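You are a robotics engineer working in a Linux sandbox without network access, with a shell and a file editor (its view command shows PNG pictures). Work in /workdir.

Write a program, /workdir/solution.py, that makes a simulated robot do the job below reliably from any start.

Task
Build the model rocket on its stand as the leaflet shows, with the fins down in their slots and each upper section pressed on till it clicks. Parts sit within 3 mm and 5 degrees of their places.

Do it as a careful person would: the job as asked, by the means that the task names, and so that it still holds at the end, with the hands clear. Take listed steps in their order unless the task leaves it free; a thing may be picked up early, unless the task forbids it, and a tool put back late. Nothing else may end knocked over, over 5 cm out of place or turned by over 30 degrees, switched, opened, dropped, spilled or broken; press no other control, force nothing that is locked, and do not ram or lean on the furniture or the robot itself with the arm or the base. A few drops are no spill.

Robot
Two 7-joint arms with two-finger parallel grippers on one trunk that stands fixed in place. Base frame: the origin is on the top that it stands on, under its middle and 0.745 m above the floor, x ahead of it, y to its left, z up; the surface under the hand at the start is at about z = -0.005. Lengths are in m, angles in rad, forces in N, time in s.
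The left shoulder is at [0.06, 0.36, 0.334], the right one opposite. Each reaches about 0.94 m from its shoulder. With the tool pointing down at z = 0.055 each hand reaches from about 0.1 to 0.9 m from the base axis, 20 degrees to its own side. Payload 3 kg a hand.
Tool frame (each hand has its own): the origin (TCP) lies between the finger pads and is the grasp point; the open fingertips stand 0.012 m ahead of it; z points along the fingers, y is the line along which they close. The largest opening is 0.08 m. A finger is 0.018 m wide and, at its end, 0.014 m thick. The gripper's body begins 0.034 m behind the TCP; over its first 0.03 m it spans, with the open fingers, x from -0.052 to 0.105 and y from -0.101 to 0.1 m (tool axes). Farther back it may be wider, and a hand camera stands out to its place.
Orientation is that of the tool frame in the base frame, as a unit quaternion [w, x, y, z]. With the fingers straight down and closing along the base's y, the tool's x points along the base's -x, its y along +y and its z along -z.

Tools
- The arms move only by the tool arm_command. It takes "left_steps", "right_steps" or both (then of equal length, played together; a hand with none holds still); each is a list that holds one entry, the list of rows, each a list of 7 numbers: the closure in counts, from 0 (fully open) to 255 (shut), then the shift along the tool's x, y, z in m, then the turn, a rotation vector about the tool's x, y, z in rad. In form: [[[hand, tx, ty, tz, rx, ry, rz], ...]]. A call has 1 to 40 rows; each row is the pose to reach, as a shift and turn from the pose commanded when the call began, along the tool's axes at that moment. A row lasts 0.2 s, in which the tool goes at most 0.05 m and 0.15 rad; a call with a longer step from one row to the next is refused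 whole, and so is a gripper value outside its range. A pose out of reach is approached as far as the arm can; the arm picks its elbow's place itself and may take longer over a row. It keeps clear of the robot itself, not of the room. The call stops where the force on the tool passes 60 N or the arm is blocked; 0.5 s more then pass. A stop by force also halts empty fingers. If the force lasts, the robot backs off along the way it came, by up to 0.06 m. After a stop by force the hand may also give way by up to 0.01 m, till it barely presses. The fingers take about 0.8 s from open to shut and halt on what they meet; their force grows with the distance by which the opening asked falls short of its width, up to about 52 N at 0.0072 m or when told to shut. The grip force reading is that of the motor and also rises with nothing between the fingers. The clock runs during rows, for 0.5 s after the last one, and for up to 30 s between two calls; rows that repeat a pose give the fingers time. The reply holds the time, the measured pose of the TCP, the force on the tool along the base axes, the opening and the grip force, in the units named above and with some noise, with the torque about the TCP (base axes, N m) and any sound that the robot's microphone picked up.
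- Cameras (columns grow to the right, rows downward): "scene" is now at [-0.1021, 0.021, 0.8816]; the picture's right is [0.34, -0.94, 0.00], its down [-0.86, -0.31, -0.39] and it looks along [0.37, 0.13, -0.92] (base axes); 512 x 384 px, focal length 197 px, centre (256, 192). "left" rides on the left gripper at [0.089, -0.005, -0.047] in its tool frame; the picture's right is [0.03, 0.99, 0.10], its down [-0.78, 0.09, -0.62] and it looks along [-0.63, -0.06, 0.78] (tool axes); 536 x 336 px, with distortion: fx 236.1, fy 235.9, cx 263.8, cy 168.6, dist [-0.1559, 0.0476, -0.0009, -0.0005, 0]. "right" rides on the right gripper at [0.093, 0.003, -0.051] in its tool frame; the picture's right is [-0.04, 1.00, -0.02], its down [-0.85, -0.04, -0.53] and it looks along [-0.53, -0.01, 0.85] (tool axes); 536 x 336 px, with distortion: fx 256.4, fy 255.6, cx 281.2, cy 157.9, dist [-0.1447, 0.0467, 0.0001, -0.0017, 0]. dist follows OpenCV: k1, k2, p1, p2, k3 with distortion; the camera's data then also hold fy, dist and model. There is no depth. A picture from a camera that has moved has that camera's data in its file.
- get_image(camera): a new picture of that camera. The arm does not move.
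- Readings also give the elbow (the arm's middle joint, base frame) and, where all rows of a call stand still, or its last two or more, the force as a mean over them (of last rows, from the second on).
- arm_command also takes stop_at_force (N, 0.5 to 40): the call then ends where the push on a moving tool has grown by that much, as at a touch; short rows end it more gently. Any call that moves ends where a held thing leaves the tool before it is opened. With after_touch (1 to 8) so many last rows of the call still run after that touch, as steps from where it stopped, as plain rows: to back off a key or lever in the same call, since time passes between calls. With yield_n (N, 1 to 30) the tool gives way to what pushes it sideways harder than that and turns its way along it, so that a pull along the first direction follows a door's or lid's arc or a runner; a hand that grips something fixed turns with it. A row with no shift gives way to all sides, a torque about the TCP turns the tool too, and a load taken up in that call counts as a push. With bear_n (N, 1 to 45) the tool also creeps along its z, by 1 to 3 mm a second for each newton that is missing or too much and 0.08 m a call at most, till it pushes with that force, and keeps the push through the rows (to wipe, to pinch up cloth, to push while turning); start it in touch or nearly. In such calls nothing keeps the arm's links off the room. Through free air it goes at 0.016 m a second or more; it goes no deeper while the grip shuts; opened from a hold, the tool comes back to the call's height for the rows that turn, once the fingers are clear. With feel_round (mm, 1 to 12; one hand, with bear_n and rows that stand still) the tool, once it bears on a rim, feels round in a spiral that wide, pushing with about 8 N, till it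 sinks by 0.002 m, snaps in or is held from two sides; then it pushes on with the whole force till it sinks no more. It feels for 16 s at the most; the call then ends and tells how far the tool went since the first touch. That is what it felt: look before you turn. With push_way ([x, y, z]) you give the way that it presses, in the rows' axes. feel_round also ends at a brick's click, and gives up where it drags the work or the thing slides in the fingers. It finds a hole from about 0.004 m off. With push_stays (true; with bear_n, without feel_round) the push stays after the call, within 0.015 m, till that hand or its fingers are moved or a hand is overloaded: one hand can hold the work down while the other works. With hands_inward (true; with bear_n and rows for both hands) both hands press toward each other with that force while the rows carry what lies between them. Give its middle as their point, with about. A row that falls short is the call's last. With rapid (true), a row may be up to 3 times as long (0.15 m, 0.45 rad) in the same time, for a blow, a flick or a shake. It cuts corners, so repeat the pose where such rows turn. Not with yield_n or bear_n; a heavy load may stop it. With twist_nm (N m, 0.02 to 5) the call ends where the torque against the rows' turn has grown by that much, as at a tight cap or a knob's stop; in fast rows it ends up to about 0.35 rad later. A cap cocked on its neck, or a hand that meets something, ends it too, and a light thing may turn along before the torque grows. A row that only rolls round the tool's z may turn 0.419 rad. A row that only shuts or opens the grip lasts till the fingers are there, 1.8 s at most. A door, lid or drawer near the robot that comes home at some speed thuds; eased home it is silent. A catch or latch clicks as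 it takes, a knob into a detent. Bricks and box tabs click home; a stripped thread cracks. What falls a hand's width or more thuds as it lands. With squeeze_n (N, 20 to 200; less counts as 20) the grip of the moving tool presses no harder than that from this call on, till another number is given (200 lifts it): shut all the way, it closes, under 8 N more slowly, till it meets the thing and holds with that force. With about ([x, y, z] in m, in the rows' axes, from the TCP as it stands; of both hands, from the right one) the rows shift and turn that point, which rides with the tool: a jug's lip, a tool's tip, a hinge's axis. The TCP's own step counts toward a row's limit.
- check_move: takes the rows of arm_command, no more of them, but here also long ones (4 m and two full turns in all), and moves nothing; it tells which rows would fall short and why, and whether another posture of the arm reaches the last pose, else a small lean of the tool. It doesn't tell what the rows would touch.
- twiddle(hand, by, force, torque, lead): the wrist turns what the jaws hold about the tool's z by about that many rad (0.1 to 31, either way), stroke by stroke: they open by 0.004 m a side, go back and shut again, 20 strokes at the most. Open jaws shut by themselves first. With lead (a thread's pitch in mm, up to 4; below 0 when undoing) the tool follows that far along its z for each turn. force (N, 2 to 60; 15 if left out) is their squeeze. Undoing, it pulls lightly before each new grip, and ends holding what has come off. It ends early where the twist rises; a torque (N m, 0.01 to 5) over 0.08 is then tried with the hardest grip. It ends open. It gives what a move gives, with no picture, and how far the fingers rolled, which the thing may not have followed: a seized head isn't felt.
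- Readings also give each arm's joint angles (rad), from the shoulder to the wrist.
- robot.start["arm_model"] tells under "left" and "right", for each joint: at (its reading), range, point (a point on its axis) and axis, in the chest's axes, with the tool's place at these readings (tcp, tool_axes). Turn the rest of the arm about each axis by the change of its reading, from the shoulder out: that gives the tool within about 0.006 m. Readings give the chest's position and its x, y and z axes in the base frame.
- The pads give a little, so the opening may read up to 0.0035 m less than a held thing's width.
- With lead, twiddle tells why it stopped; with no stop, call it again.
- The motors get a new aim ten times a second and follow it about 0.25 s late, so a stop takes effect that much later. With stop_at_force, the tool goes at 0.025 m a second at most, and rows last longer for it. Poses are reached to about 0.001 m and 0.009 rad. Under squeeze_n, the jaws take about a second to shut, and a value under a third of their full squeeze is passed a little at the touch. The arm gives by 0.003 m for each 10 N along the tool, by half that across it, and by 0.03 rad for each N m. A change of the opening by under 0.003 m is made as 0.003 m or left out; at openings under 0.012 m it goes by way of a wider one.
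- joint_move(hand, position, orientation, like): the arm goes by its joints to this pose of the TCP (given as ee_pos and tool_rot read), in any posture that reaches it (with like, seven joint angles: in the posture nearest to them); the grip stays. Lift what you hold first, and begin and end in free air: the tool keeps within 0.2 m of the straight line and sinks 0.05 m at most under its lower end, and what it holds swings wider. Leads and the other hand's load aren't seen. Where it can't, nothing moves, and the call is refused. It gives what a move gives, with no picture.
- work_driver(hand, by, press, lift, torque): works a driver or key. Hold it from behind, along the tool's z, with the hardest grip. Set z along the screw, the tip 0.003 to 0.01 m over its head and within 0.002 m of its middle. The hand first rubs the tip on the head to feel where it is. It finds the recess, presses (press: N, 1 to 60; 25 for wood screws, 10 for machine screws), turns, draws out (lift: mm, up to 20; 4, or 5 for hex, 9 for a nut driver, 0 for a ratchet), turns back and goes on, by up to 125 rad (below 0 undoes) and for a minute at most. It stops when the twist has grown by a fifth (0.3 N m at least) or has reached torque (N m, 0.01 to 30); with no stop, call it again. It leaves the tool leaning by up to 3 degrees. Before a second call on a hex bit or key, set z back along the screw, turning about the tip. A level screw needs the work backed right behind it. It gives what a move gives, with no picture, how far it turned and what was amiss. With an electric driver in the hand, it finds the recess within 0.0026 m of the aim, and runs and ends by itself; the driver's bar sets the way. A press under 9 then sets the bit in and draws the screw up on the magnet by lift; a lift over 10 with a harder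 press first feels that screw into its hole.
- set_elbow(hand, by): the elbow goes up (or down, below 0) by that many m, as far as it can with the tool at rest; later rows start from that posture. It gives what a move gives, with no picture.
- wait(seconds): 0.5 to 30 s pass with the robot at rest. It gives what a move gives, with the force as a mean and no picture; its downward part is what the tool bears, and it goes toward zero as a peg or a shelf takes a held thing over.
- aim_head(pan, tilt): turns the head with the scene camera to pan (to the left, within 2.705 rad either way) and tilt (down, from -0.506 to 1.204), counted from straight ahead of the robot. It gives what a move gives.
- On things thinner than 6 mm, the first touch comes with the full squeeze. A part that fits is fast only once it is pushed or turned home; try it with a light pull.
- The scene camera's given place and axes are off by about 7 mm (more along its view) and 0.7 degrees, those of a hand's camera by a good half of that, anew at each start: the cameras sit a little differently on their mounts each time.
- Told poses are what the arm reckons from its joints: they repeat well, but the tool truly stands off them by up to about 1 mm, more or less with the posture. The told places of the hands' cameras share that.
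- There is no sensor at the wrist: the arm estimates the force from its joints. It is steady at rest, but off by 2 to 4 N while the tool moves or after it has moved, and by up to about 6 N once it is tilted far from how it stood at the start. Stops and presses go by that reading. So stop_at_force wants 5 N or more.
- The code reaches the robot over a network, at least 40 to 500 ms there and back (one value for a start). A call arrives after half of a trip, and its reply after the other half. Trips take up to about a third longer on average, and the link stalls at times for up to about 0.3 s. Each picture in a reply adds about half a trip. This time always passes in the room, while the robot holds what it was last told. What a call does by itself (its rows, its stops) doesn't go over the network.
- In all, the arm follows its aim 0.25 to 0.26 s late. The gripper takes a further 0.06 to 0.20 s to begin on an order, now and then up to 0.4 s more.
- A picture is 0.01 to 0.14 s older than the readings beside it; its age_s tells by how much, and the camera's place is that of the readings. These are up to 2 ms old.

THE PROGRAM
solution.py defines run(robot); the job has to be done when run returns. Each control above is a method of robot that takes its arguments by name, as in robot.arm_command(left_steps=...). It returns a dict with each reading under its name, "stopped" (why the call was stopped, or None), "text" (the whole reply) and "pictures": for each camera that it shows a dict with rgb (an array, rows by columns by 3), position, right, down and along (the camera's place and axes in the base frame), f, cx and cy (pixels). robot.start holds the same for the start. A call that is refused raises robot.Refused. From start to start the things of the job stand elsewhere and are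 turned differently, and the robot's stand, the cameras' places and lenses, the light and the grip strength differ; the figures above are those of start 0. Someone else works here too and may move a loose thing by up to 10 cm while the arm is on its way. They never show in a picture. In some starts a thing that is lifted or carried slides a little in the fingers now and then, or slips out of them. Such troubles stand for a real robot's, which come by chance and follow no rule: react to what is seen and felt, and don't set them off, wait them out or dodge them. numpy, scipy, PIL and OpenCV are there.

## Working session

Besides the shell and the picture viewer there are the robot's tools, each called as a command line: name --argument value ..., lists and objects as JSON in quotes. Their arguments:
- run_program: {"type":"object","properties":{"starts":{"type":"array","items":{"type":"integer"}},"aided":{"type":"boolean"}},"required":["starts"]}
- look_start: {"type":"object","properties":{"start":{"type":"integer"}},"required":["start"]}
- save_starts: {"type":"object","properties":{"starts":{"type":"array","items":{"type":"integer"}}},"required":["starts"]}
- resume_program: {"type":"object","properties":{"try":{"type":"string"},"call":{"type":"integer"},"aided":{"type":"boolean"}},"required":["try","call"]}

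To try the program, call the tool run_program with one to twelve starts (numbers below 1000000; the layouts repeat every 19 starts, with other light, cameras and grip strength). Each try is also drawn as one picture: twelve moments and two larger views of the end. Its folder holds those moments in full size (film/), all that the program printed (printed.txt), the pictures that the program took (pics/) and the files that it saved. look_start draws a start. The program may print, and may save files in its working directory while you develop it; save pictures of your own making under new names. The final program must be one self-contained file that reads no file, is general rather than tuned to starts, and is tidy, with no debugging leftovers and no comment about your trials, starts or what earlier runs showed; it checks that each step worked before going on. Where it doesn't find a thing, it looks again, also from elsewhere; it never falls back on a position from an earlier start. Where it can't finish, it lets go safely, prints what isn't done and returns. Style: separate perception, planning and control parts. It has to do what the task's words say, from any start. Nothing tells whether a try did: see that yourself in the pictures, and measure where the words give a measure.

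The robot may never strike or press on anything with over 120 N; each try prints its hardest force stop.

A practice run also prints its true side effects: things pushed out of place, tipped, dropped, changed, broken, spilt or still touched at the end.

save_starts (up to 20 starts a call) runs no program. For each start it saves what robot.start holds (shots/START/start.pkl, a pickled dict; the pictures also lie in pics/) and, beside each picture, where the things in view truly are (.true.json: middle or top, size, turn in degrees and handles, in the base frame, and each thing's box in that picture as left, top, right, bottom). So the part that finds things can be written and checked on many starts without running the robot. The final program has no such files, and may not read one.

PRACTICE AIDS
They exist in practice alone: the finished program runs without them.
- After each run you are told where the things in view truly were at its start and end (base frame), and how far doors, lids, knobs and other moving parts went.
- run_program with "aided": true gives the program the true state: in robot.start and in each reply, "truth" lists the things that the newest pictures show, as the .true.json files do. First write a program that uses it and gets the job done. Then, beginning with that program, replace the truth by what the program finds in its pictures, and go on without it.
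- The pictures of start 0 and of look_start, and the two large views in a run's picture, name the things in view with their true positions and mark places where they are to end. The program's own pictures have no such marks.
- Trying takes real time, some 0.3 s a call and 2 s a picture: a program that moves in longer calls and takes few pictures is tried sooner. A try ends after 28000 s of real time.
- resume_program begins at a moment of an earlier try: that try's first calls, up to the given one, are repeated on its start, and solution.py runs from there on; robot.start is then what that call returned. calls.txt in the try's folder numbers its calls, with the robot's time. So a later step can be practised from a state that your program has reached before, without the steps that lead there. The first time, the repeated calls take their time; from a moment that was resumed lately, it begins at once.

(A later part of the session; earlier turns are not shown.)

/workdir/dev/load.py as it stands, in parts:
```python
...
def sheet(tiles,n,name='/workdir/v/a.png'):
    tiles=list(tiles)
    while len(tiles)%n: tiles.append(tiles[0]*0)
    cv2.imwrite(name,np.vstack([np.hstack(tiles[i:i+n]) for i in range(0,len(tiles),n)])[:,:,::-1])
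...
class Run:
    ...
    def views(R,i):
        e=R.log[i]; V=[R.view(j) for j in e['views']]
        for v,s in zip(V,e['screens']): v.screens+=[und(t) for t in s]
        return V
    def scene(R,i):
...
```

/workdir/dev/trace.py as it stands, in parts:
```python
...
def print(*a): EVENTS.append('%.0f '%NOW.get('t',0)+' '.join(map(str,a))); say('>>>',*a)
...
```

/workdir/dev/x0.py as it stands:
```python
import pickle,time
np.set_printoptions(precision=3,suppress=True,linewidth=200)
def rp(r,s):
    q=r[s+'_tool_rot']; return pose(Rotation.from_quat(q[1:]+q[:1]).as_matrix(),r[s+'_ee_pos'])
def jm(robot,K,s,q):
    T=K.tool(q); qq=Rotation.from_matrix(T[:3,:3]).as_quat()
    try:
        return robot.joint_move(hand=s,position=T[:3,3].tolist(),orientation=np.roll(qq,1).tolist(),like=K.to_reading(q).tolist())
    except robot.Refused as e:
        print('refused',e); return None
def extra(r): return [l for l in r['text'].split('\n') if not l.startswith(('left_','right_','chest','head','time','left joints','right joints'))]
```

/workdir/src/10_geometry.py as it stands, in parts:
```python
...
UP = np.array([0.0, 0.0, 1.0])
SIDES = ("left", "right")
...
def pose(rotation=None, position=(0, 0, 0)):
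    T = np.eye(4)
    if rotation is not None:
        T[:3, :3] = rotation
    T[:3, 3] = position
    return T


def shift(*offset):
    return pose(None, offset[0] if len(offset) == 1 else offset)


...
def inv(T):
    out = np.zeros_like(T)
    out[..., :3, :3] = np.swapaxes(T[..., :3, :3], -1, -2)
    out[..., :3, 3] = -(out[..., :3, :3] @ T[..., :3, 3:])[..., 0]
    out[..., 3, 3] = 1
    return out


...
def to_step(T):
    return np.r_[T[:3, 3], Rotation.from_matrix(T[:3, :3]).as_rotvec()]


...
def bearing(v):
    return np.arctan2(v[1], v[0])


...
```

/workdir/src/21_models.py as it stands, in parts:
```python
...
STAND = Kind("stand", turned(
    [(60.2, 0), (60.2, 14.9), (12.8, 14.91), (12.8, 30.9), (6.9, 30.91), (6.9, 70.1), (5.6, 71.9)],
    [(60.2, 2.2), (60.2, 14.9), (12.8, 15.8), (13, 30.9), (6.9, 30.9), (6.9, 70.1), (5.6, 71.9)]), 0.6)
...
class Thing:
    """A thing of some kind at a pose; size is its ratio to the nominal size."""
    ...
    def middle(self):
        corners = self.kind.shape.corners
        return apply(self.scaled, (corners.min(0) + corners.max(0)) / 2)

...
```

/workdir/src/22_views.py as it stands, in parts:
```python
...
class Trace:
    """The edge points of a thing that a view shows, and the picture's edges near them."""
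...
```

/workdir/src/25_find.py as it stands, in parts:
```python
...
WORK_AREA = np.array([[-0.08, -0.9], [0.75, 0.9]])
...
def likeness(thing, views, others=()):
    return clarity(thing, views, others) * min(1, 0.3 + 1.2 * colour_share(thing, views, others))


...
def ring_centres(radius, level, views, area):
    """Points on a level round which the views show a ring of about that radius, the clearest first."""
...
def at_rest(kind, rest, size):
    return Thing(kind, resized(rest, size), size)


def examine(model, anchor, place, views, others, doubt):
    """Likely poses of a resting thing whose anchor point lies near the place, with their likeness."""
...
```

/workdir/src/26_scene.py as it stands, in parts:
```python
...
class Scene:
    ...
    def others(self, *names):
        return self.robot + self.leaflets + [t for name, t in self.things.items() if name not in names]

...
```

run_program --starts '[21,22,23,24]' --aided true

```text
start 21: the program ran to its end; ended at 695 s after 494 calls; force stops 0; side effects: none; picture: runs/019_start21/film.png
truly, at the start (base frame, m): rocket stand middle [0.212, 0.236, 0.033], turned -12.0 degrees; fin can middle [0.292, -0.188, 0.026], turned -7.0 degrees; rocket fin middle [0.276, -0.252, 0.025], turned 37.0 degrees; rocket fin middle [0.307, -0.292, 0.025], turned 37.0 degrees; rocket fin middle [0.33, -0.338, 0.025], turned 39.0 degrees; body tube middle [0.421, 0.059, 0.018], turned -69.0 degrees; payload bay middle [0.304, -0.031, 0.016], turned -23.0 degrees; nose cone middle [0.226, -0.105, 0.012], turned -57.0 degrees; leaflet middle [0.623, -0.174, 0.122], turned -93.0 degrees; leaflet middle [0.604, 0.263, 0.122], turned 49.0 degrees; planet carrier middle [0.419, -0.477, 0.011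], turned -140.0 degrees; fin holder middle [0.308, -0.291, 0.007], turned -53.0 degrees; leaflet middle [0.606, -0.613, 0.122], turned -109.0 degrees; stub antenna middle [0.83, 0.289, 0.014], turned 93.0 degrees; flight camera middle [0.877, 0.191, 0.008], turned 101.0 degrees
truly, at the end (base frame, m): rocket stand middle [0.212, 0.236, 0.033], turned -12.0 degrees; fin can middle [0.212, 0.236, 0.057], turned -89.0 degrees; rocket fin middle [0.195, 0.205, 0.053], turned -119.0 degrees; rocket fin middle [0.294, 0.155, 0.001], turned -111.0 degrees; body tube middle [0.421, 0.059, 0.018], turned -69.0 degrees; payload bay middle [0.304, -0.031, 0.016], turned -23.0 degrees; nose cone middle [0.125, -0.275, 0.011], turned 118.0 degrees
t 695 cpu 77 calls 493 pics 86 pecks [0, 1, 4] mem 379
108 DROP fin can at [ 0.24  -0.092  0.104]
113 Trying again: fin can has slipped out of the fingers.
211 DROP fin 1 at [0.254 0.172 0.162]
213 ['heard: thud']
216 Trying again: fin 1 has slipped out of the fingers.
314 DROP fin 2 at [ 0.331 -0.08   0.173]
316 ['heard: thud']
319 Trying again: fin 2 has slipped out of the fingers.
354 DROP fin 3 at [0.27  0.188 0.177]
356 ['heard: thud']
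360 Trying again: fin 3 has slipped out of the fingers.
385 Trying again: fin 1 is not where it was.
474 hand_over
594 hand_over
594 refused
686 Not done: fin 3, body tube, payload bay, nose cone not fitted, as no hand can bring fin 3 to its place.

start 22: the program ran to its end; ended at 505 s after 302 calls; force stops 0; side effects: none; picture: runs/019_start22/film.png
truly, at the start (base frame, m): rocket stand middle [0.167, 0.108, 0.029], turned -85.0 degrees; fin can middle [0.374, 0.117, 0.022], turned -165.0 degrees; body tube middle [0.352, -0.003, 0.013], turned -31.0 degrees; payload bay middle [0.18, -0.132, 0.011], turned 107.0 degrees; nose cone middle [0.337, 0.263, 0.006], turned -94.0 degrees; leaflet middle [0.643, 0.256, 0.115], turned 68.0 degrees; leaflet middle [0.428, -0.593, 0.115], turned -114.0 degrees; leaflet middle [0.556, -0.172, 0.115], turned -117.0 degrees; planet carrier middle [0.268, -0.466, 0.005], turned -120.0 degrees; deck nut middle [0.798, -0.377, -0.002], turned 76.0 degrees; deck plate middle [0.778, -0.228, 0.01], turned 161.0 degrees; deck nut middle [0.822, -0.33, -0.002], turned 30.0 degrees; stub antenna middle [0.868, 0.226, 0.008], turned 37.0 degrees; flight camera middle [0.874, 0.161, 0.002], turned 84.0 degrees; ring gear middle [0.176, -0.407, 0.005], turned -105.0 degrees; fin holder middle [0.285, -0.158, 0.0], turned -105.0 degrees
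truly, at the end (base frame, m): rocket stand middle [0.167, 0.108, 0.029], turned -85.0 degrees; fin can middle [0.351, 0.123, 0.013], turned -85.0 degrees; rocket fin middle [0.272, -0.202, 0.02], turned -15.0 degrees; body tube middle [0.352, -0.003, 0.013], turned -31.0 degrees; payload bay middle [0.18, -0.132, 0.011], turned 107.0 degrees; nose cone middle [0.337, 0.263, 0.006], turned -94.0 degrees
t 505 cpu 101 calls 301 pics 60 pecks None mem 381
89 Trying again: fin can is not where it was.
126 DROP fin can at [0.195 0.111 0.145]
131 Trying again: fin can has slipped out of the fingers.
475 refused
497 Not done: fin can, fin 1, fin 2, fin 3, body tube, payload bay, nose cone not fitted, as fin can is nowhere to be seen.

start 23: the program ran to its end; ended at 782 s after 501 calls; force stops 0; side effects: none; picture: runs/019_start23/film.png
truly, at the start (base frame, m): rocket stand middle [0.177, -0.059, 0.03], turned -62.0 degrees; fin can middle [0.312, 0.226, 0.023], turned -29.0 degrees; rocket fin middle [0.347, -0.092, 0.022], turned 16.0 degrees; rocket fin middle [0.365, -0.136, 0.022], turned 17.0 degrees; rocket fin middle [0.379, -0.183, 0.022], turned 15.0 degrees; body tube middle [0.407, 0.017, 0.015], turned 87.0 degrees; payload bay middle [0.333, 0.119, 0.013], turned 31.0 degrees; nose cone middle [0.166, 0.144, 0.008], turned 177.0 degrees; leaflet middle [0.668, -0.468, 0.13], turned -82.0 degrees; leaflet middle [0.609, -0.032, 0.13], turned -82.0 degrees; planet carrier middle [0.479, -0.345, 0.006], turned -129.0 degrees; ring gear middle [0.355, -0.42, 0.008], turned -82.0 degrees; leaflet middle [0.544, 0.406, 0.13], turned 99.0 degrees; quadcopter frame middle [0.877, 0.238, 0.01], turned 86.0 degrees; fin holder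 middle [0.362, -0.138, 0.002], turned -74.0 degrees; flight camera middle [0.777, 0.412, 0.005], turned 117.0 degrees
truly, at the end (base frame, m): rocket stand middle [0.177, -0.059, 0.03], turned -62.0 degrees; fin can middle [0.177, -0.059, 0.056], turned 58.0 degrees; rocket fin middle [0.21, -0.041, 0.052], turned 28.0 degrees; rocket fin middle [0.145, -0.039, 0.052], turned 149.0 degrees; rocket fin middle [0.176, -0.096, 0.052], turned -92.0 degrees; body tube middle [0.175, -0.294, 0.015], turned -127.0 degrees; payload bay middle [0.333, 0.119, 0.013], turned 31.0 degrees; nose cone middle [0.159, 0.181, 0.007], turned 74.0 degrees
t 782 cpu 75 calls 498 pics 93 pecks [0, 1, 1, 0] mem 286
101 Trying again: fin can has slipped out of the fingers.
142 DROP fin can at [0.191 0.141 0.126]
147 Trying again: fin can has slipped out of the fingers.
253 DROP fin 1 at [ 0.224 -0.143  0.16 ]
254 ['heard: thud']
258 Trying again: fin 1 has slipped out of the fingers.
361 DROP fin 2 at [ 0.297 -0.109  0.164]
362 ['heard: thud']
366 Trying again: fin 2 has slipped out of the fingers.
399 DROP fin 3 at [ 0.354 -0.04   0.155]
401 ['heard: thud']
405 Trying again: fin 3 has slipped out of the fingers.
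445 hand_over
462 refused
483 refused
562 hand_over
562 refused
591 slid fin [-0.1, 0.2, 18.3]
592 Trying again: fin 2 cannot be brought there as it is held.
595 put_down
698 DROP body tube at [ 0.223 -0.078  0.192]
700 ['heard: thud']
703 Trying again: body tube has slipped out of the fingers.
764 Not done: body tube, payload bay, nose cone not fitted, as no hand can bring body tube to its place.

start 24: the program ran to its end; ended at 248 s after 190 calls; force stops 0; side effects: none; picture: runs/019_start24/film.png
truly, at the start (base frame, m): rocket stand middle [0.146, -0.122, 0.026], turned -5.0 degrees; fin can middle [0.28, 0.206, 0.019], turned 155.0 degrees; rocket fin middle [0.361, -0.15, 0.017], turned 11.0 degrees; rocket fin middle [0.37, -0.199, 0.017], turned 11.0 degrees; body tube middle [0.183, 0.039, 0.011], turned -135.0 degrees; payload bay middle [0.414, -0.001, 0.009], turned 132.0 degrees; nose cone middle [0.362, 0.092, 0.004], turned -119.0 degrees; leaflet middle [0.612, -0.096, 0.118], turned -77.0 degrees; planet carrier middle [0.483, -0.514, 0.003], turned -96.0 degrees; leaflet middle [0.672, -0.536, 0.118], turned -78.0 degrees; ring gear middle [0.35, -0.537, 0.006], turned -78.0 degrees; gearbox bridge middle [0.502, -0.712, -0.006], turned -33.0 degrees; fin holder middle [0.362, -0.15, -0.001], turned -79.0 degrees; gearbox base middle [0.359, -0.747, 0.021], turned -62.0 degrees; leaflet middle [0.486, 0.323, 0.118], turned 109.0 degrees
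truly, at the end (base frame, m): rocket stand middle [0.146, -0.122, 0.026], turned -5.0 degrees; fin can middle [0.28, 0.206, 0.019], turned 155.0 degrees; rocket fin middle [0.352, -0.1, 0.017], turned 11.0 degrees; body tube middle [0.183, 0.039, 0.011], turned -135.0 degrees; payload bay middle [0.414, -0.001, 0.009], turned 132.0 degrees; nose cone middle [0.362, 0.092, 0.004], turned -119.0 degrees
t 248 cpu 42 calls 190 pics 36 pecks None mem 305
241 Not done: fin can, fin 1, fin 2, fin 3, body tube, payload bay, nose cone not fitted, as the stand cannot be made out.
```

```bash
cd /workdir && cut -c1-260 runs/019_start24/say.txt | head -60
```

```text
  50.4 survey 0 10 {'fin holder': [0.362, -0.149, -0.001], 'fin 1': [0.372, -0.198, 0.018], 'fin 2': [0.353, -0.099, 0.018], 'body tube': [0.184, 0.04, 0.011], 'nose cone': [0.363, 0.093, 0.004], 'payload bay': [0.414, -0.001, 0.012], 'fin can': [0.615, 0.045,
 118.6 survey 1 7 {} missing ['stand']
 124.4 survey 2 1 {'stand': [0.495, 0.178, 0.032]} missing []
 176.0 survey 3 8 {} missing ['stand']
 182.2 survey 4 1 {'stand': [0.496, 0.178, 0.032]} missing []
 235.1 survey 5 8 {} missing ['stand']
 241.2 survey 6 1 {'stand': [0.496, 0.178, 0.032]} missing []
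 241.2 >>> Not done: fin can, fin 1, fin 2, fin 3, body tube, payload bay, nose cone not fitted, as the stand cannot be made out.
```

View /workdir/runs/019_start24/fit0.jpg

```text
The path /workdir/runs/019_start24/fit0.jpg does not exist. Please provide a valid path.
```

```bash
cd /workdir && head -1 runs/019_start24/say.txt; cat /tmp/m.py; python /tmp/m.py 019_start24 0 1 2 3 4 5 6 7 8 9; ls runs/019_start24 runs/019_start24/pics | head -30
```

```text
  50.4 survey 0 10 {'fin holder': [0.362, -0.149, -0.001], 'fin 1': [0.372, -0.198, 0.018], 'fin 2': [0.353, -0.099, 0.018], 'body tube': [0.184, 0.04, 0.011], 'nose cone': [0.363, 0.093, 0.004], 'payload bay': [0.414, -0.001, 0.012], 'fin can': [0.615, 0.045, 0.017]} missing ['stand', 'fin 3']
import sys,glob,json,cv2,numpy as np
run=sys.argv[1]; F=sorted(glob.glob(f'/workdir/runs/{run}/pics/*.png'))[3:]
idx=[int(a) for a in sys.argv[2:]]
T=[]
for i in idx:
    im=cv2.imread(F[i]); cv2.putText(im,'%d %s'%(i,F[i].split('/')[-1]),(2,14),0,.5,(0,255,255),1); T.append(im)
while len(T)%3: T.append(T[0]*0)
cv2.imwrite('/workdir/v/a.png',np.vstack([np.hstack(T[i:i+3]) for i in range(0,len(T),3)])); print(len(F))
69
runs/019_start24:
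calls.txt
film
film.png
log.pkl
pics
printed.txt
say.txt
solution.py

runs/019_start24/pics:
000_left.json
000_left.png
000_right.json
000_right.png
000_scene.json
000_scene.png
003_left.json
003_left.png
005_left.json
005_left.png
007_left.json
007_left.png
011_right.json
011_right.png
013_right.json
013_right.png
018_left.json
018_left.png
020_left.json
```

View /workdir/v/a.png

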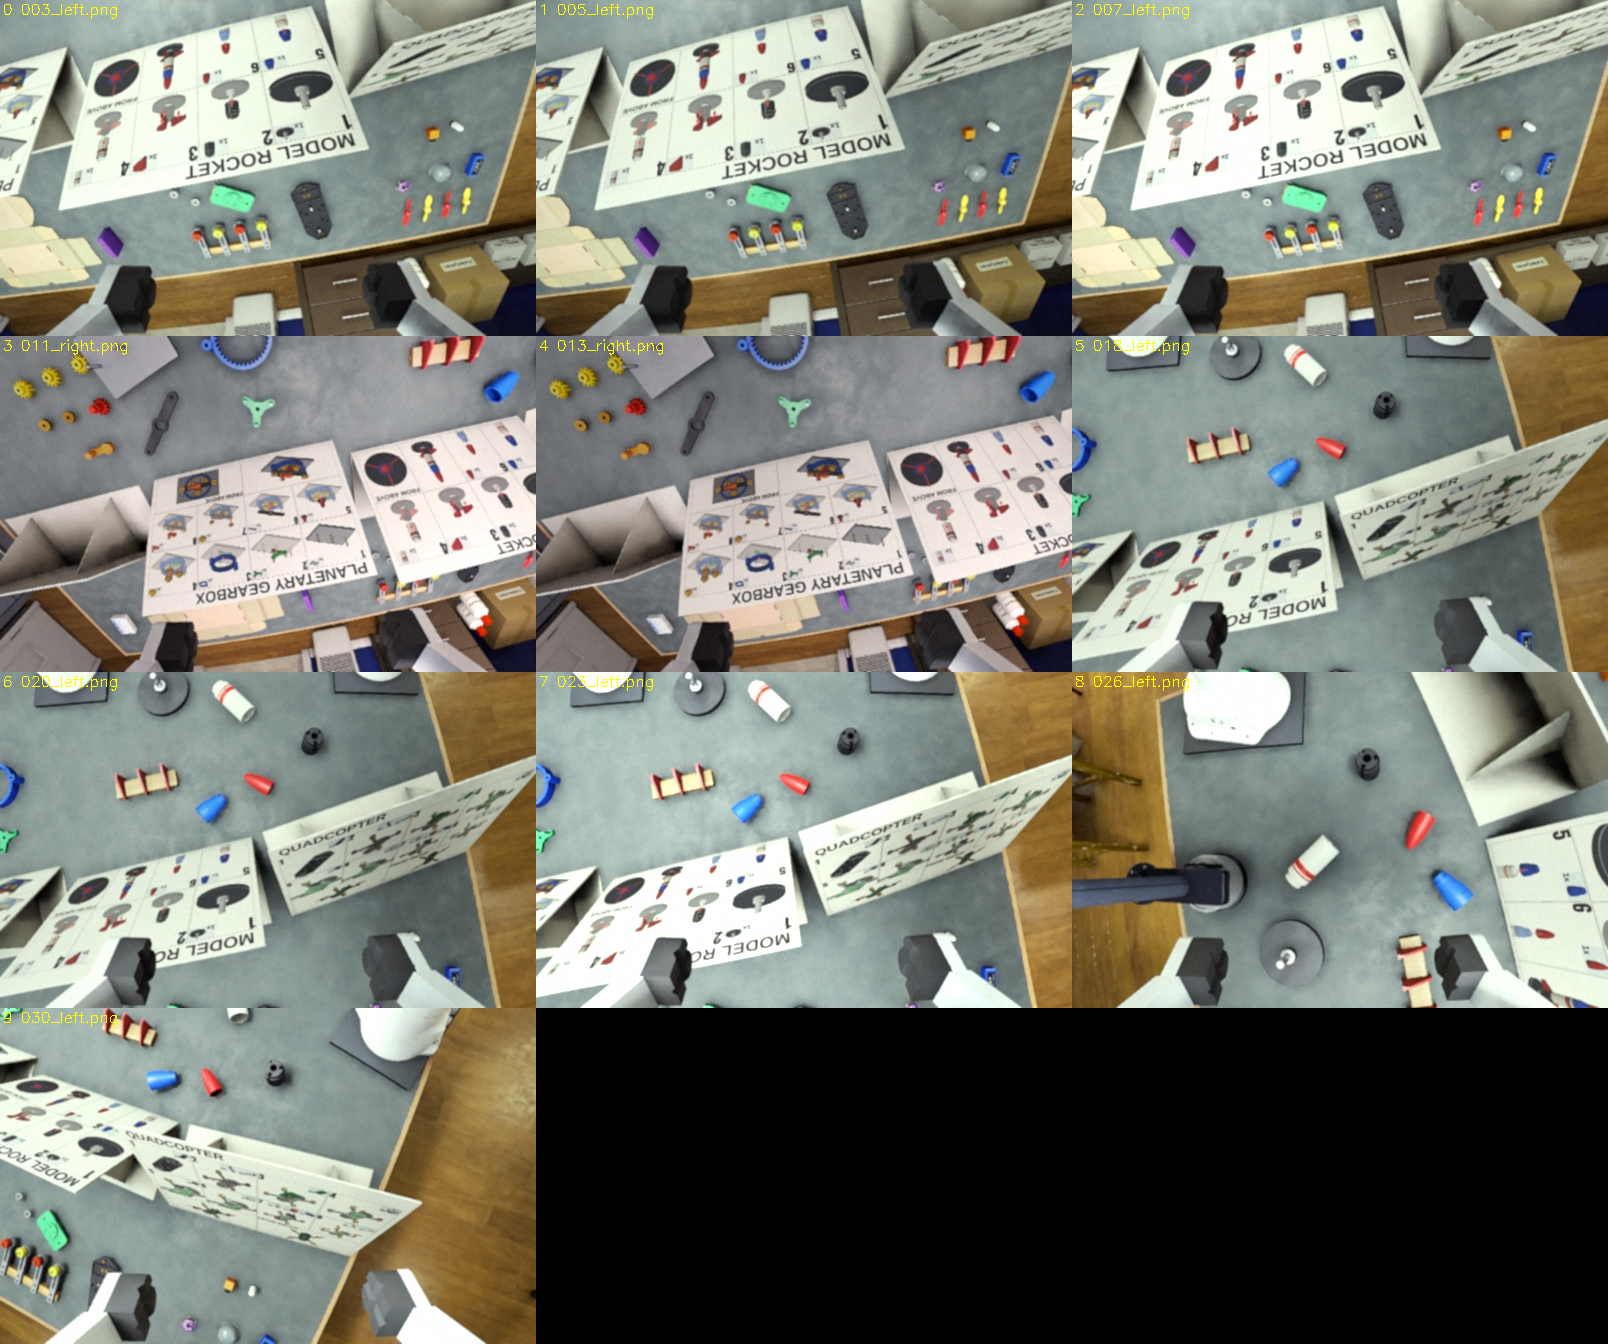

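```bash
cd /workdir && cat src/23_calib.py; sed -n 1,75p src/22_views.py; cat dev/ts.py
```

```text
# ======================================================================================
# PERCEPTION: how a hand camera truly sits on its gripper
# ======================================================================================

def matched_rays(views):
    """For each pair of views, the rays to the features that both of them show."""
    finder, features = cv2.SIFT_create(1500, contrastThreshold=0.02), []
    for view in views:
        spots, marks = finder.detectAndCompute(cv2.cvtColor(view.rgb, cv2.COLOR_RGB2GRAY), None)
        if len(spots) > 10:
            features.append((view, view.local_rays([np.subtract(s.pt, 0.25) for s in spots]), marks))
    pairs = []
    for (a, rays_a, marks_a), (b, rays_b, marks_b) in itertools.combinations(features, 2):
        good = [(m.queryIdx, m.trainIdx) for m, n in cv2.BFMatcher().knnMatch(marks_a, marks_b, 2)
                if m.distance < 0.75 * n.distance]
        if good and norm(a.eye - b.eye) > 0.05:
            i, j = np.transpose(good)
            pairs.append((a, b, rays_a[i], rays_b[j]))
    return pairs


def ray_gaps(pair, mount):
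    """By how many pixels each two matched rays miss each other."""
    a, b, rays_a, rays_b = pair
    A, B = a.tool @ mount, b.tool @ mount
    u, v, base = rays_a @ A[:3, :3].T, rays_b @ B[:3, :3].T, unit(B[:3, 3] - A[:3, 3])
    across_u, across_v = np.cross(base, u), np.cross(base, v)
    return a.focal[0] * np.sum(across_u * v, 1) / np.hypot(norm(across_u), norm(across_v))


def calibrate_mount(views):
    """The camera's pose in the tool frame, from its own finger pads and from features of the room."""
    spread = np.array([0.003] * 3 + [0.006] * 3)
    told = inv(views[0].tool) @ views[0].told
    blend = View(dict(views[0].picture, rgb=np.mean([view.rgb for view in views], 0)))
    pads = Thing(Kind("pads", pad_lines(views[0].opening)), np.eye(4))
    pairs = matched_rays(views)

    def mount(x):
        return told @ from_step(x * spread)

    def misses(x):
        return np.concatenate([trace.misses(inv(mount(x)))] + [ray_gaps(p, mount(x)) for p in pairs])

    blend.place(told)
    offsets = lattice([0.009] * 3, 0.00075)
    merit = Trace(blend, pads).support(offsets) - (norm(offsets) / 0.03) ** 2
    x = np.r_[-offsets[merit.argmax()] @ told[:3, :3], 0, 0, 0] / spread
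    for width in (3, 2, 1.5, 1, 1, 0.7):
        blend.place(mount(x))
        trace = Trace(blend, pads).match(max(width, 2))
        weights = np.concatenate([trace.weights] + [np.full(len(p[2]), 0.5) for p in pairs])
        x = robust_solve(misses, weights, x, width, 0.5)[0]
    return mount(x)


# ======================================================================================
# PERCEPTION: pictures, and the edges of a shape in them
# ======================================================================================

def told_pose(picture):
    """A picture's camera pose as the robot tells it: x right, y down, z ahead."""
    u, _, vt = np.linalg.svd(np.stack([picture[k] for k in ("right", "down", "along")], 1))
    return pose(u @ vt, picture["position"])


def pick(image, pixels):
    """The image's values at (column, row) positions of any array shape."""
    flat = pixels.reshape(-1, 2).astype(np.float32)
    grid = np.zeros((len(flat) // 512 + 1, 512, 2), np.float32)
    grid.reshape(-1, 2)[:len(flat)] = flat
    values = cv2.remap(image, grid, None, cv2.INTER_LINEAR, borderMode=cv2.BORDER_REPLICATE)
    return values.reshape((-1,) + image.shape[2:])[:len(flat)].reshape(pixels.shape[:-1] + image.shape[2:])


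def grain_of(tones):
    """Each pixel's edge direction as a vector of the doubled angle, up to 1 long."""
    gx, gy = (cv2.Sobel(tones, cv2.CV_32F, i, 1 - i) / 8 for i in (1, 0))
    xx, yy, xy = (gx * gx).sum(2), (gy * gy).sum(2), (gx * gy).sum(2)
    field = np.dstack([xx - yy, 2 * xy]) / (xx + yy + 16)[..., None]
    return np.pad(cv2.GaussianBlur(field, (0, 0), 0.7)[1:-1, 1:-1], ((1, 1), (1, 1), (0, 0)))


class View:
    """A picture with its camera. A hand camera's view also knows its tool and fingers."""

    # Brightness and two colour differences; colour counts more, as shadows have none.
    CHANNELS = np.array([[0.33, 0.34, 0.33], [0.9, -0.9, 0], [-0.4, -0.4, 0.8]], np.float32)

    def __init__(self, picture, tool=None, opening=0.0):
        self.picture, self.rgb = picture, np.ascontiguousarray(picture["rgb"])
        self.size = np.array(self.rgb.shape[1::-1])
        self.focal = np.array([picture["f"], picture.get("fy", picture["f"])], float)
        self.centre = np.array([picture["cx"], picture["cy"]], float) - 0.5
        self.dist = np.array(picture.get("dist", np.zeros(5)), float)
        self.tool, self.opening = tool, opening
        self.told = told_pose(picture)
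        self.place(self.told)
        self.smooth = cv2.GaussianBlur(self.rgb.astype(np.float32), (0, 0), 0.7)
        self.tones = self.smooth @ self.CHANNELS.T
        self.screens = [] if tool is None else [Thing(fingers(round(opening / MM)), tool)]

    def grain(self):
        return grain_of(self.tones)

    def colours(self):
        """A mask for each colour name, judged against the grey of the table."""
        top = self.smooth.max(2)
        plain = (self.smooth.min(2) > 0.7 * top) & (top > 60) & (top < 240)
        grey = np.median(self.smooth[plain][::7], 0) if plain.any() else np.float32(128)
        hue, purity, light = cv2.split(cv2.cvtColor(self.smooth / grey, cv2.COLOR_RGB2HSV))
        masks = {"red": ((hue < 22) | (hue > 338)) & (purity > 0.28) & (light > 0.2),
                 "wood": (hue > 22) & (hue < 90) & (purity > 0.13) & (light > 0.4),
                 "blue": (hue > 195) & (hue < 245) & (purity > 0.22) & (light > 0.2),
                 "black": light < 0.5,
                 "paper": (purity < 0.2) & (light > 1.1),
                 "any": (purity > 0.35) & (light > 0.4)}
        return {name: mask.astype(np.float32) for name, mask in masks.items()}

    def place(self, T):
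        self.pose, self.to_camera, self.eye = T, inv(T), T[:3, 3]

    def pixels(self, local):
        """Where points given in the camera's frame show."""
        k1, k2, p1, p2, k3 = self.dist.tolist()
        depth = np.maximum(local[..., 2], 1e-4)
        x, y = local[..., 0] / depth, local[..., 1] / depth
        r2 = np.minimum(x * x + y * y, 4.0)
        radial = 1 + r2 * (k1 + r2 * (k2 + r2 * k3))
# replay a survey record and show what it adds
exec(open('/workdir/dev/load.py').read())
T=[]
for a in sys.argv[1:]:
    name,i=a.split(':'); R=Run(name); i=int(i); e=R.log[i]; S=R.scene(i); V=R.views(i); b=set(S.things); t=time.time(); S.survey(V,e['names'],*e['area'])
    print(a,'%.1fs'%(time.time()-t),'missing',[n for n in e['names'] if n not in S.things])
    for n in set(S.things)-b:
        th=S.things[n]; o=S.others(n); print(n,th.middle,th.pose[:3,2],'%.2f'%likeness(th,V,o),[t for t in V[-1].truth or [] if norm(t['centre']-th.middle)<.03])
        for v in V[:3]: T.append(tile(v,Trace(v,th,o).pixels,v.project(th.middle),120,480))
if T: sheet(T[:9],3)
```

```bash
cd /workdir && export OMP_NUM_THREADS=1 OPENBLAS_NUM_THREADS=1 && python - <<'EOF'
exec(open('/workdir/dev/load.py').read())
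for name in sorted(os.listdir('runs')):
    if name[:3] not in('018','019'): continue
    R=Run(name); V=R.views(0); e=R.log[0]
    for side in SIDES:
        v=[v for v,j in zip(V,e['views']) if R.d['views'][j]['side']==side]
        d=to_step(inv(v[0].told)@v[0].pose); print(name,side,len(v),(d[:3]*1000).round(1),np.degrees(d[3:]).round(2),end=' | ')
    print(len(e['leaflets']))
EOF
```

```text
018_start1 left 3 [-2.4 -4.  -7.2] [-0.14 -0.37 -0.06] | 018_start1 right 5 [ 2.3 -2.1  0.5] [ 0.21 -0.33 -0.13] | 3
018_start11 left 5 [-1.5  4.8  5.8] [-0.41 -0.08 -0.34] | 018_start11 right 5 [ 1.3 -0.8 -0.4] [ 0.03 -0.18  0.45] | 4
018_start13 left 5 [ 2.4 -0.5 -0.9] [ 0.23 -0.33  0.05] | 018_start13 right 5 [ 0.8 -1.  -5.1] [-0.03  0.16 -0.22] | 4
018_start6 left 5 [ 3.4 -3.1  3.8] [-0.1   0.05 -0.22] | 018_start6 right 5 [ 3.   2.9 -0.6] [ 0.   -0.26  0.13] | 3
019_start21 left 5 [ 3.8 -8.3  2.3] [ 0.16  0.2  -0.34] | 019_start21 right 5 [-1.  -0.6 -5.3] [-0.18  0.27 -0.12] | 3
019_start22 left 5 [-0.   4.1 -1.8] [ 0.31  0.08 -0.05] | 019_start22 right 5 [ 1.4 -0.6 -6.1] [-0.22 -0.16  0.1 ] | 4
019_start23 left 5 [2.5 0.8 0.4] [ 0.07 -0.04  0.29] | 019_start23 right 5 [ 1.7  0.9 -7.1] [-0.15  0.07  0.42] | 3
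019_start24 left 5 [-1.3 -0.4 -5.4] [-0.07 -0.3   0.35] | 019_start24 right 5 [-0.9 -1.1 -3.1] [-0.49 -0.05 -0.45] | 3
```

```bash
cd /workdir && export OMP_NUM_THREADS=1 OPENBLAS_NUM_THREADS=1 && python - <<'EOF'
exec(open('/workdir/dev/load.py').read())
R=Run('019_start24'); V=R.views(0); S=R.scene(0)
print([(l.middle.round(3),round(np.degrees(bearing(l.pose[:3,0]))),round(l.size,2), round(likeness(l,V),2)) for l in S.leaflets])
radius,height=STAND.shape.side[1]
P=ring_centres(radius,S.floor+height,V,WORK_AREA); print(P[:8])
model=at_rest(STAND,np.eye(4),1.0)
for p in list(P[:3])+[np.array([.146,-.122,.01])]:
    for m,t in examine(model,UP*height,p,V,S.others(),(0.004,0.04)): print(p,m,t.middle,t.size)
T=[]
th=Thing(STAND,shift(.146,-.122,-.0095),.98)
for v in V:
    pts=np.vstack([Trace(v,t).pixels for t in S.leaflets+[th]]); im=v.rgb.copy()
    for p in pts.astype(int):
        if 0<=p[0]<536 and 0<=p[1]<336: im[p[1],p[0]]=(0,255,0)
    T.append(im)
sheet(T,3)
EOF
```

```text
[(array([0.487, 0.323, 0.122]), 109, np.float64(0.96), np.float64(1.19)), (array([ 0.677, -0.53 ,  0.118]), -78, np.float64(0.95), np.float64(0.98)), (array([ 0.613, -0.101,  0.121]), -77, np.float64(0.95), np.float64(1.07))]
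[[ 0.36  -0.526  0.01 ]
 [ 0.154 -0.124  0.01 ]
 [ 0.004 -0.006  0.01 ]
 [ 0.078  0.358  0.01 ]
 [ 0.08  -0.36   0.01 ]
 [ 0.614 -0.258  0.01 ]
 [ 0.596  0.804  0.01 ]
 [ 0.376 -0.754  0.01 ]]
[ 0.36  -0.526  0.01 ] 0.4648415981344107 [ 0.356 -0.525  0.03 ] 0.9363154101570491
[ 0.154 -0.124  0.01 ] 0.7125338721986921 [ 0.148 -0.12   0.029] 0.9788797690260492
[ 0.146 -0.122  0.01 ] 0.7103549808984951 [ 0.148 -0.12   0.029] 0.9739553264274672
```

View /workdir/v/a.png

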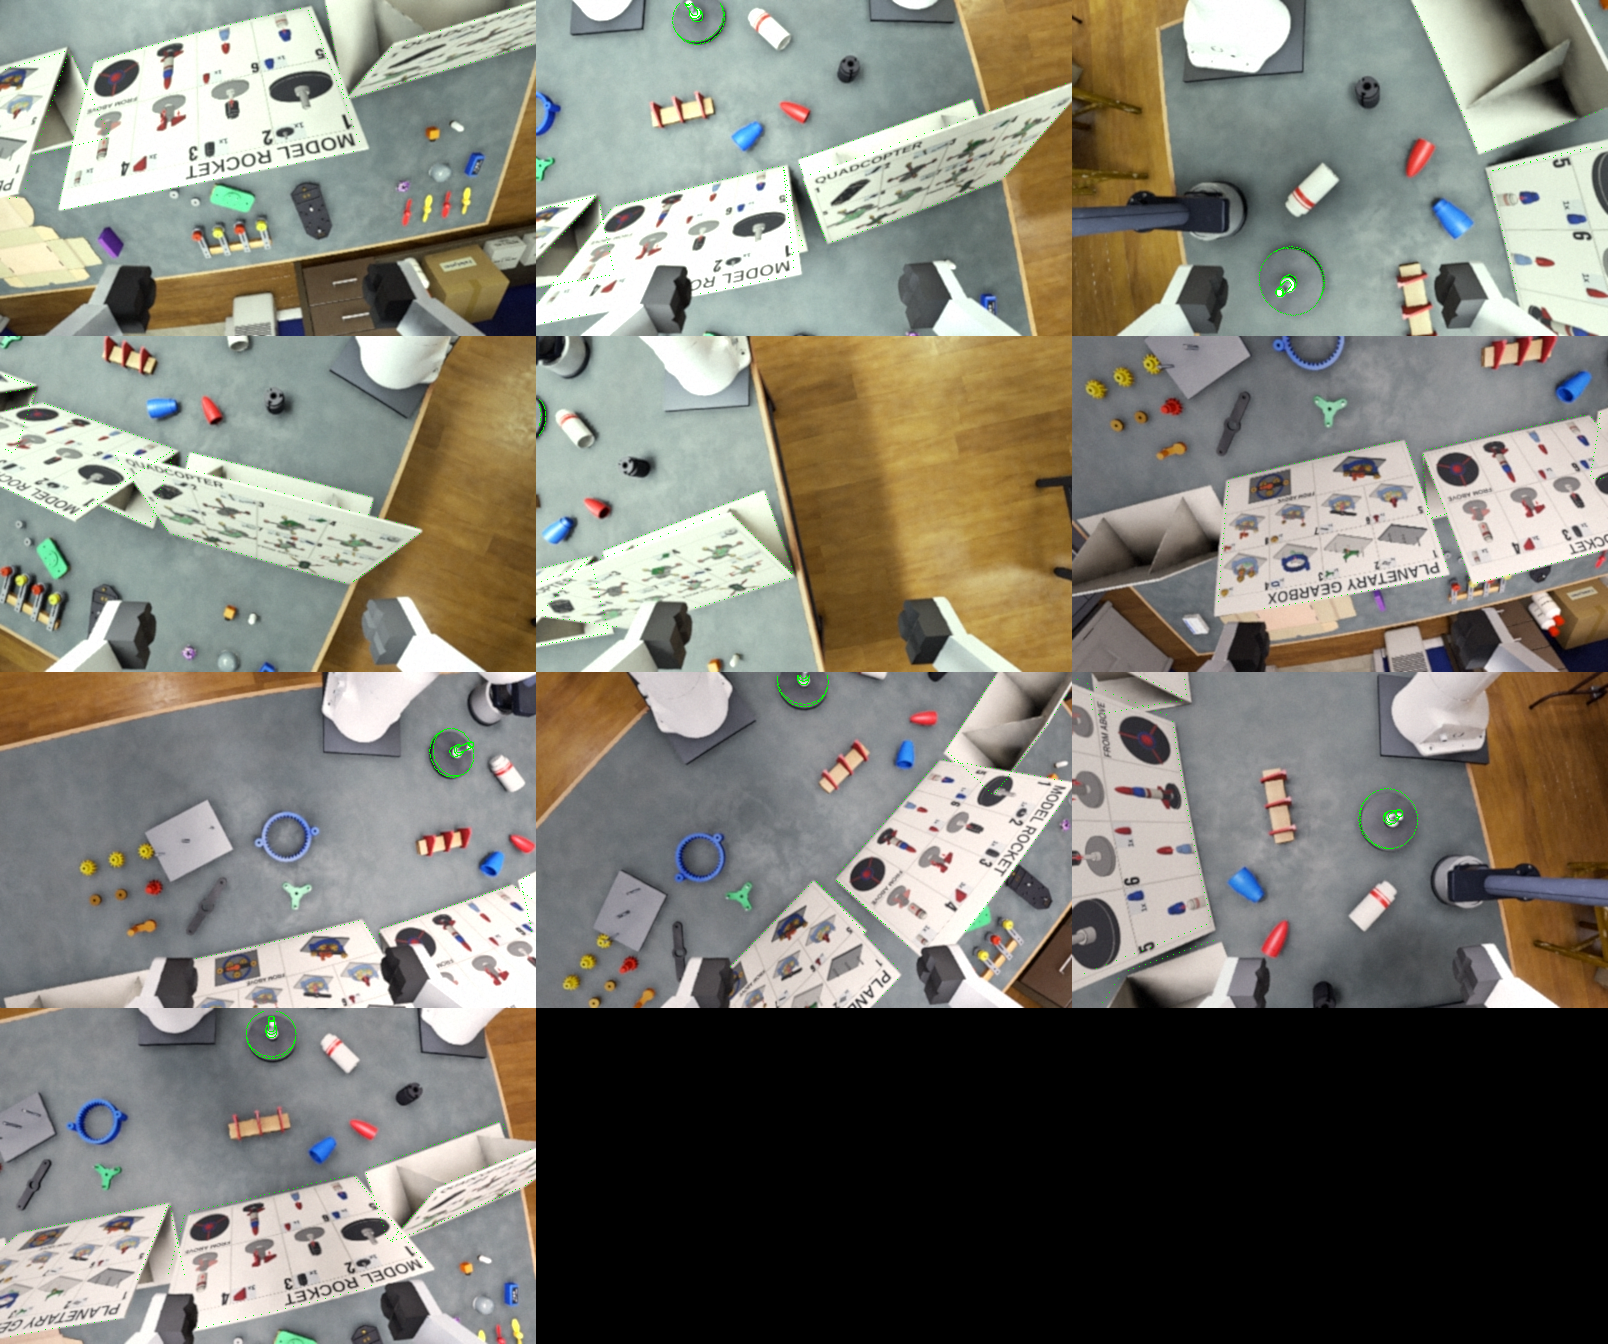

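```bash
cd /workdir && sed -n 75,175p src/22_views.py; cat dev/t8.py; nproc; free -g
```

```text
        radial = 1 + r2 * (k1 + r2 * (k2 + r2 * k3))
        bent = [x * radial + 2 * p1 * x * y + p2 * (r2 + 2 * x * x),
                y * radial + p1 * (r2 + 2 * y * y) + 2 * p2 * x * y]
        return np.stack(bent, -1) * self.focal + self.centre

    def project(self, points):
        return self.pixels(apply(self.to_camera, points))

    def frames(self, points, border=3):
        """Whether the points lie inside the picture."""
        local = apply(self.to_camera, points)
        pixels = self.pixels(local)
        ahead = local[..., 2] > 0.6 * norm(local[..., :2])
        return ahead & (pixels > border).all(-1) & (pixels < self.size - 1 - border).all(-1)

    def shows(self, points, others=()):
        """Whether the points lie in the picture, hidden by no finger and by none of the things."""
        shown = self.frames(points)
        rays = unit(points - self.eye)
        for thing in self.screens + list(others):
            way = thing.middle - self.eye
            near = shown & (way @ way - (rays @ way) ** 2 < (thing.reach + 0.003) ** 2)
            if near.any():
                shown[near] = ~thing.kind.shape.hides(thing.local(points[near]), thing.local(self.eye), 2 * MM)
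        return shown

    def local_rays(self, pixels):
        seen = ((np.asarray(pixels, float) - self.centre) / self.focal).reshape(-1, 1, 2)
        steps = (cv2.TERM_CRITERIA_COUNT, 30, 0)
        flat = cv2.undistortPointsIter(seen, np.eye(3), self.dist, None, None, steps)[:, 0]
        return unit(np.c_[flat, np.ones(len(flat))])

    def on_level(self, pixels, z):
        """Where the rays through the pixels meet a level; far away if they do not."""
        rays = self.local_rays(pixels) @ self.pose[:3, :3].T
        return self.eye + rays * ((z - self.eye[2]) / np.minimum(rays[:, 2:], -1e-3))


class Trace:
    """The edge points of a thing that a view shows, and the picture's edges near them."""

    def __init__(self, view, thing, others=(), most=1000):
        self.view, shape, T = view, thing.kind.shape, thing.scaled
        eye = thing.local(view.eye)
        points, ways, shown = shape.edges(eye)
        shown &= np.arange(len(points)) % (len(points) // most + 1) == 0
        shown &= abs(np.sum(ways * unit(eye - points), 1)) < np.resize([0.995, 0.95, 0.97, 0.9], len(points))
        shown[shown] = view.shows(apply(T, points[shown]), others)
        shown[shown] = ~shape.hides(points[shown], eye, -0.15 * MM)
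        self.points = points[shown]
        self.local = apply(view.to_camera @ T, self.points)
        self.pixels = view.pixels(self.local)
        way = unit(view.project(apply(T, self.points + 1e-4 * ways[shown])) - self.pixels)
        self.normals = way[:, ::-1] * [1, -1]
        self.stress = np.ones(len(way))   # how much each point counts toward the support

    def support(self, offsets):
        """How well the picture's edges run along the points, for each shift in the base frame."""
        nx, ny = self.normals.T
        local = self.local + (offsets @ self.view.pose[:3, :3])[:, None]
        grain = pick(self.view.grain, self.view.pixels(local.astype(np.float32)))
        wanted = np.c_[nx * nx - ny * ny, 2 * nx * ny] * self.stress[:, None]
        return grain.reshape(len(offsets), -1) @ wanted.ravel() / max(self.stress.sum(), 1)

    def match(self, reach):
        """Takes the best edge within that many pixels across each point."""
        steps = np.arange(-reach - 1, reach + 1.01, 0.5)
        sideways = self.normals[:, None, None, ::-1] * [1, -1] * np.array([-1.2, 0, 1.2])[:, None]
        grid = self.pixels[:, None, None] + self.normals[:, None, None] * steps[:, None, None] + sideways
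        profile = pick(self.view.tones, grid).mean(2)
        slope = norm(profile[:, 2:] - profile[:, :-2])
        left, middle, right = slope[:, :-2], slope[:, 1:-1], slope[:, 2:]
        merit = ((middle >= left) & (middle > right)) * middle / (middle + 12)
        best = (merit * np.exp(-(steps[2:-2] / reach) ** 2)).argmax(1)
        rows = np.arange(len(best))
        a, b, c = left[rows, best], middle[rows, best], right[rows, best]
        offset = steps[2:-2][best] + np.clip(0.25 * (c - a) / np.maximum(2 * b - a - c, 1e-6), -.25, .25)
        self.found = self.pixels + self.normals * offset[:, None]
        self.weights = np.clip((b - 2) / 6, 0, 1) * (merit[rows, best] > 0)
        return self

    def misses(self, to_camera):
        """Distances in pixels from the matched edges, for a pose in the camera's frame."""
        return np.sum((self.view.pixels(apply(to_camera, self.points)) - self.found) * self.normals, 1)


def robust_solve(misses, weights, x, width, noise=1.0, rounds=4):
    """Minimises the misses, with little regard for those beyond width, plus |x| squared.

    Returns the solution and its covariance."""
    base, start = misses(x), x
    J = np.stack([(misses(x + step) - base) / 1e-3 for step in np.eye(len(x)) * 1e-3], 1)
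    for _ in range(rounds):
        miss = base + J @ (x - start)
        w = weights / (1 + (miss / width) ** 2) ** 2 / noise ** 2
        H = J.T @ (J * w[:, None]) + np.eye(len(x))
        x = x - np.linalg.solve(H, J.T @ (w * miss) + x)
    return x, np.linalg.inv(H)


exec(open('/workdir/dev/load.py').read())
for f in SETS[int(sys.argv[1])::2]:
    st,V,T,cal=dataset(f,('raised','survey'))
    def err(t): return min(norm(t.middle-u.middle)*1000+(20*angle_between(t.pose[:3,2],u.pose[:3,2]))+(20*angle_between(t.pose[:3,0],u.pose[:3,0]) if t.kind is FIN else 0) for u in T if u.kind is t.kind)
    t=time.time(); S=Scene([(.06,.36,0),(.06,-.36,0)]); S.leaflets=find_leaflets(S.floor,V,S.robot); S.survey(V,KIT); S.clutter=find_clutter(S.floor,V,S.others())
    print(st,'%.0fs dz %.1f ds %.3f'%(time.time()-t,(S.floor-cal['z'])*1000,S.size-cal['s']),len(S.things),{n[-4:]:round(float(err(t)),1) for n,t in S.things.items()},len(S.clutter),[c.middle[:2].round(2).tolist() for c in S.clutter if min(norm(c.middle-t.middle) for t in T)<.12])
2
               total        used        free      shared  buff/cache   available
Mem:               3           0           3           0           0           3
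Swap:              0           0           0
```

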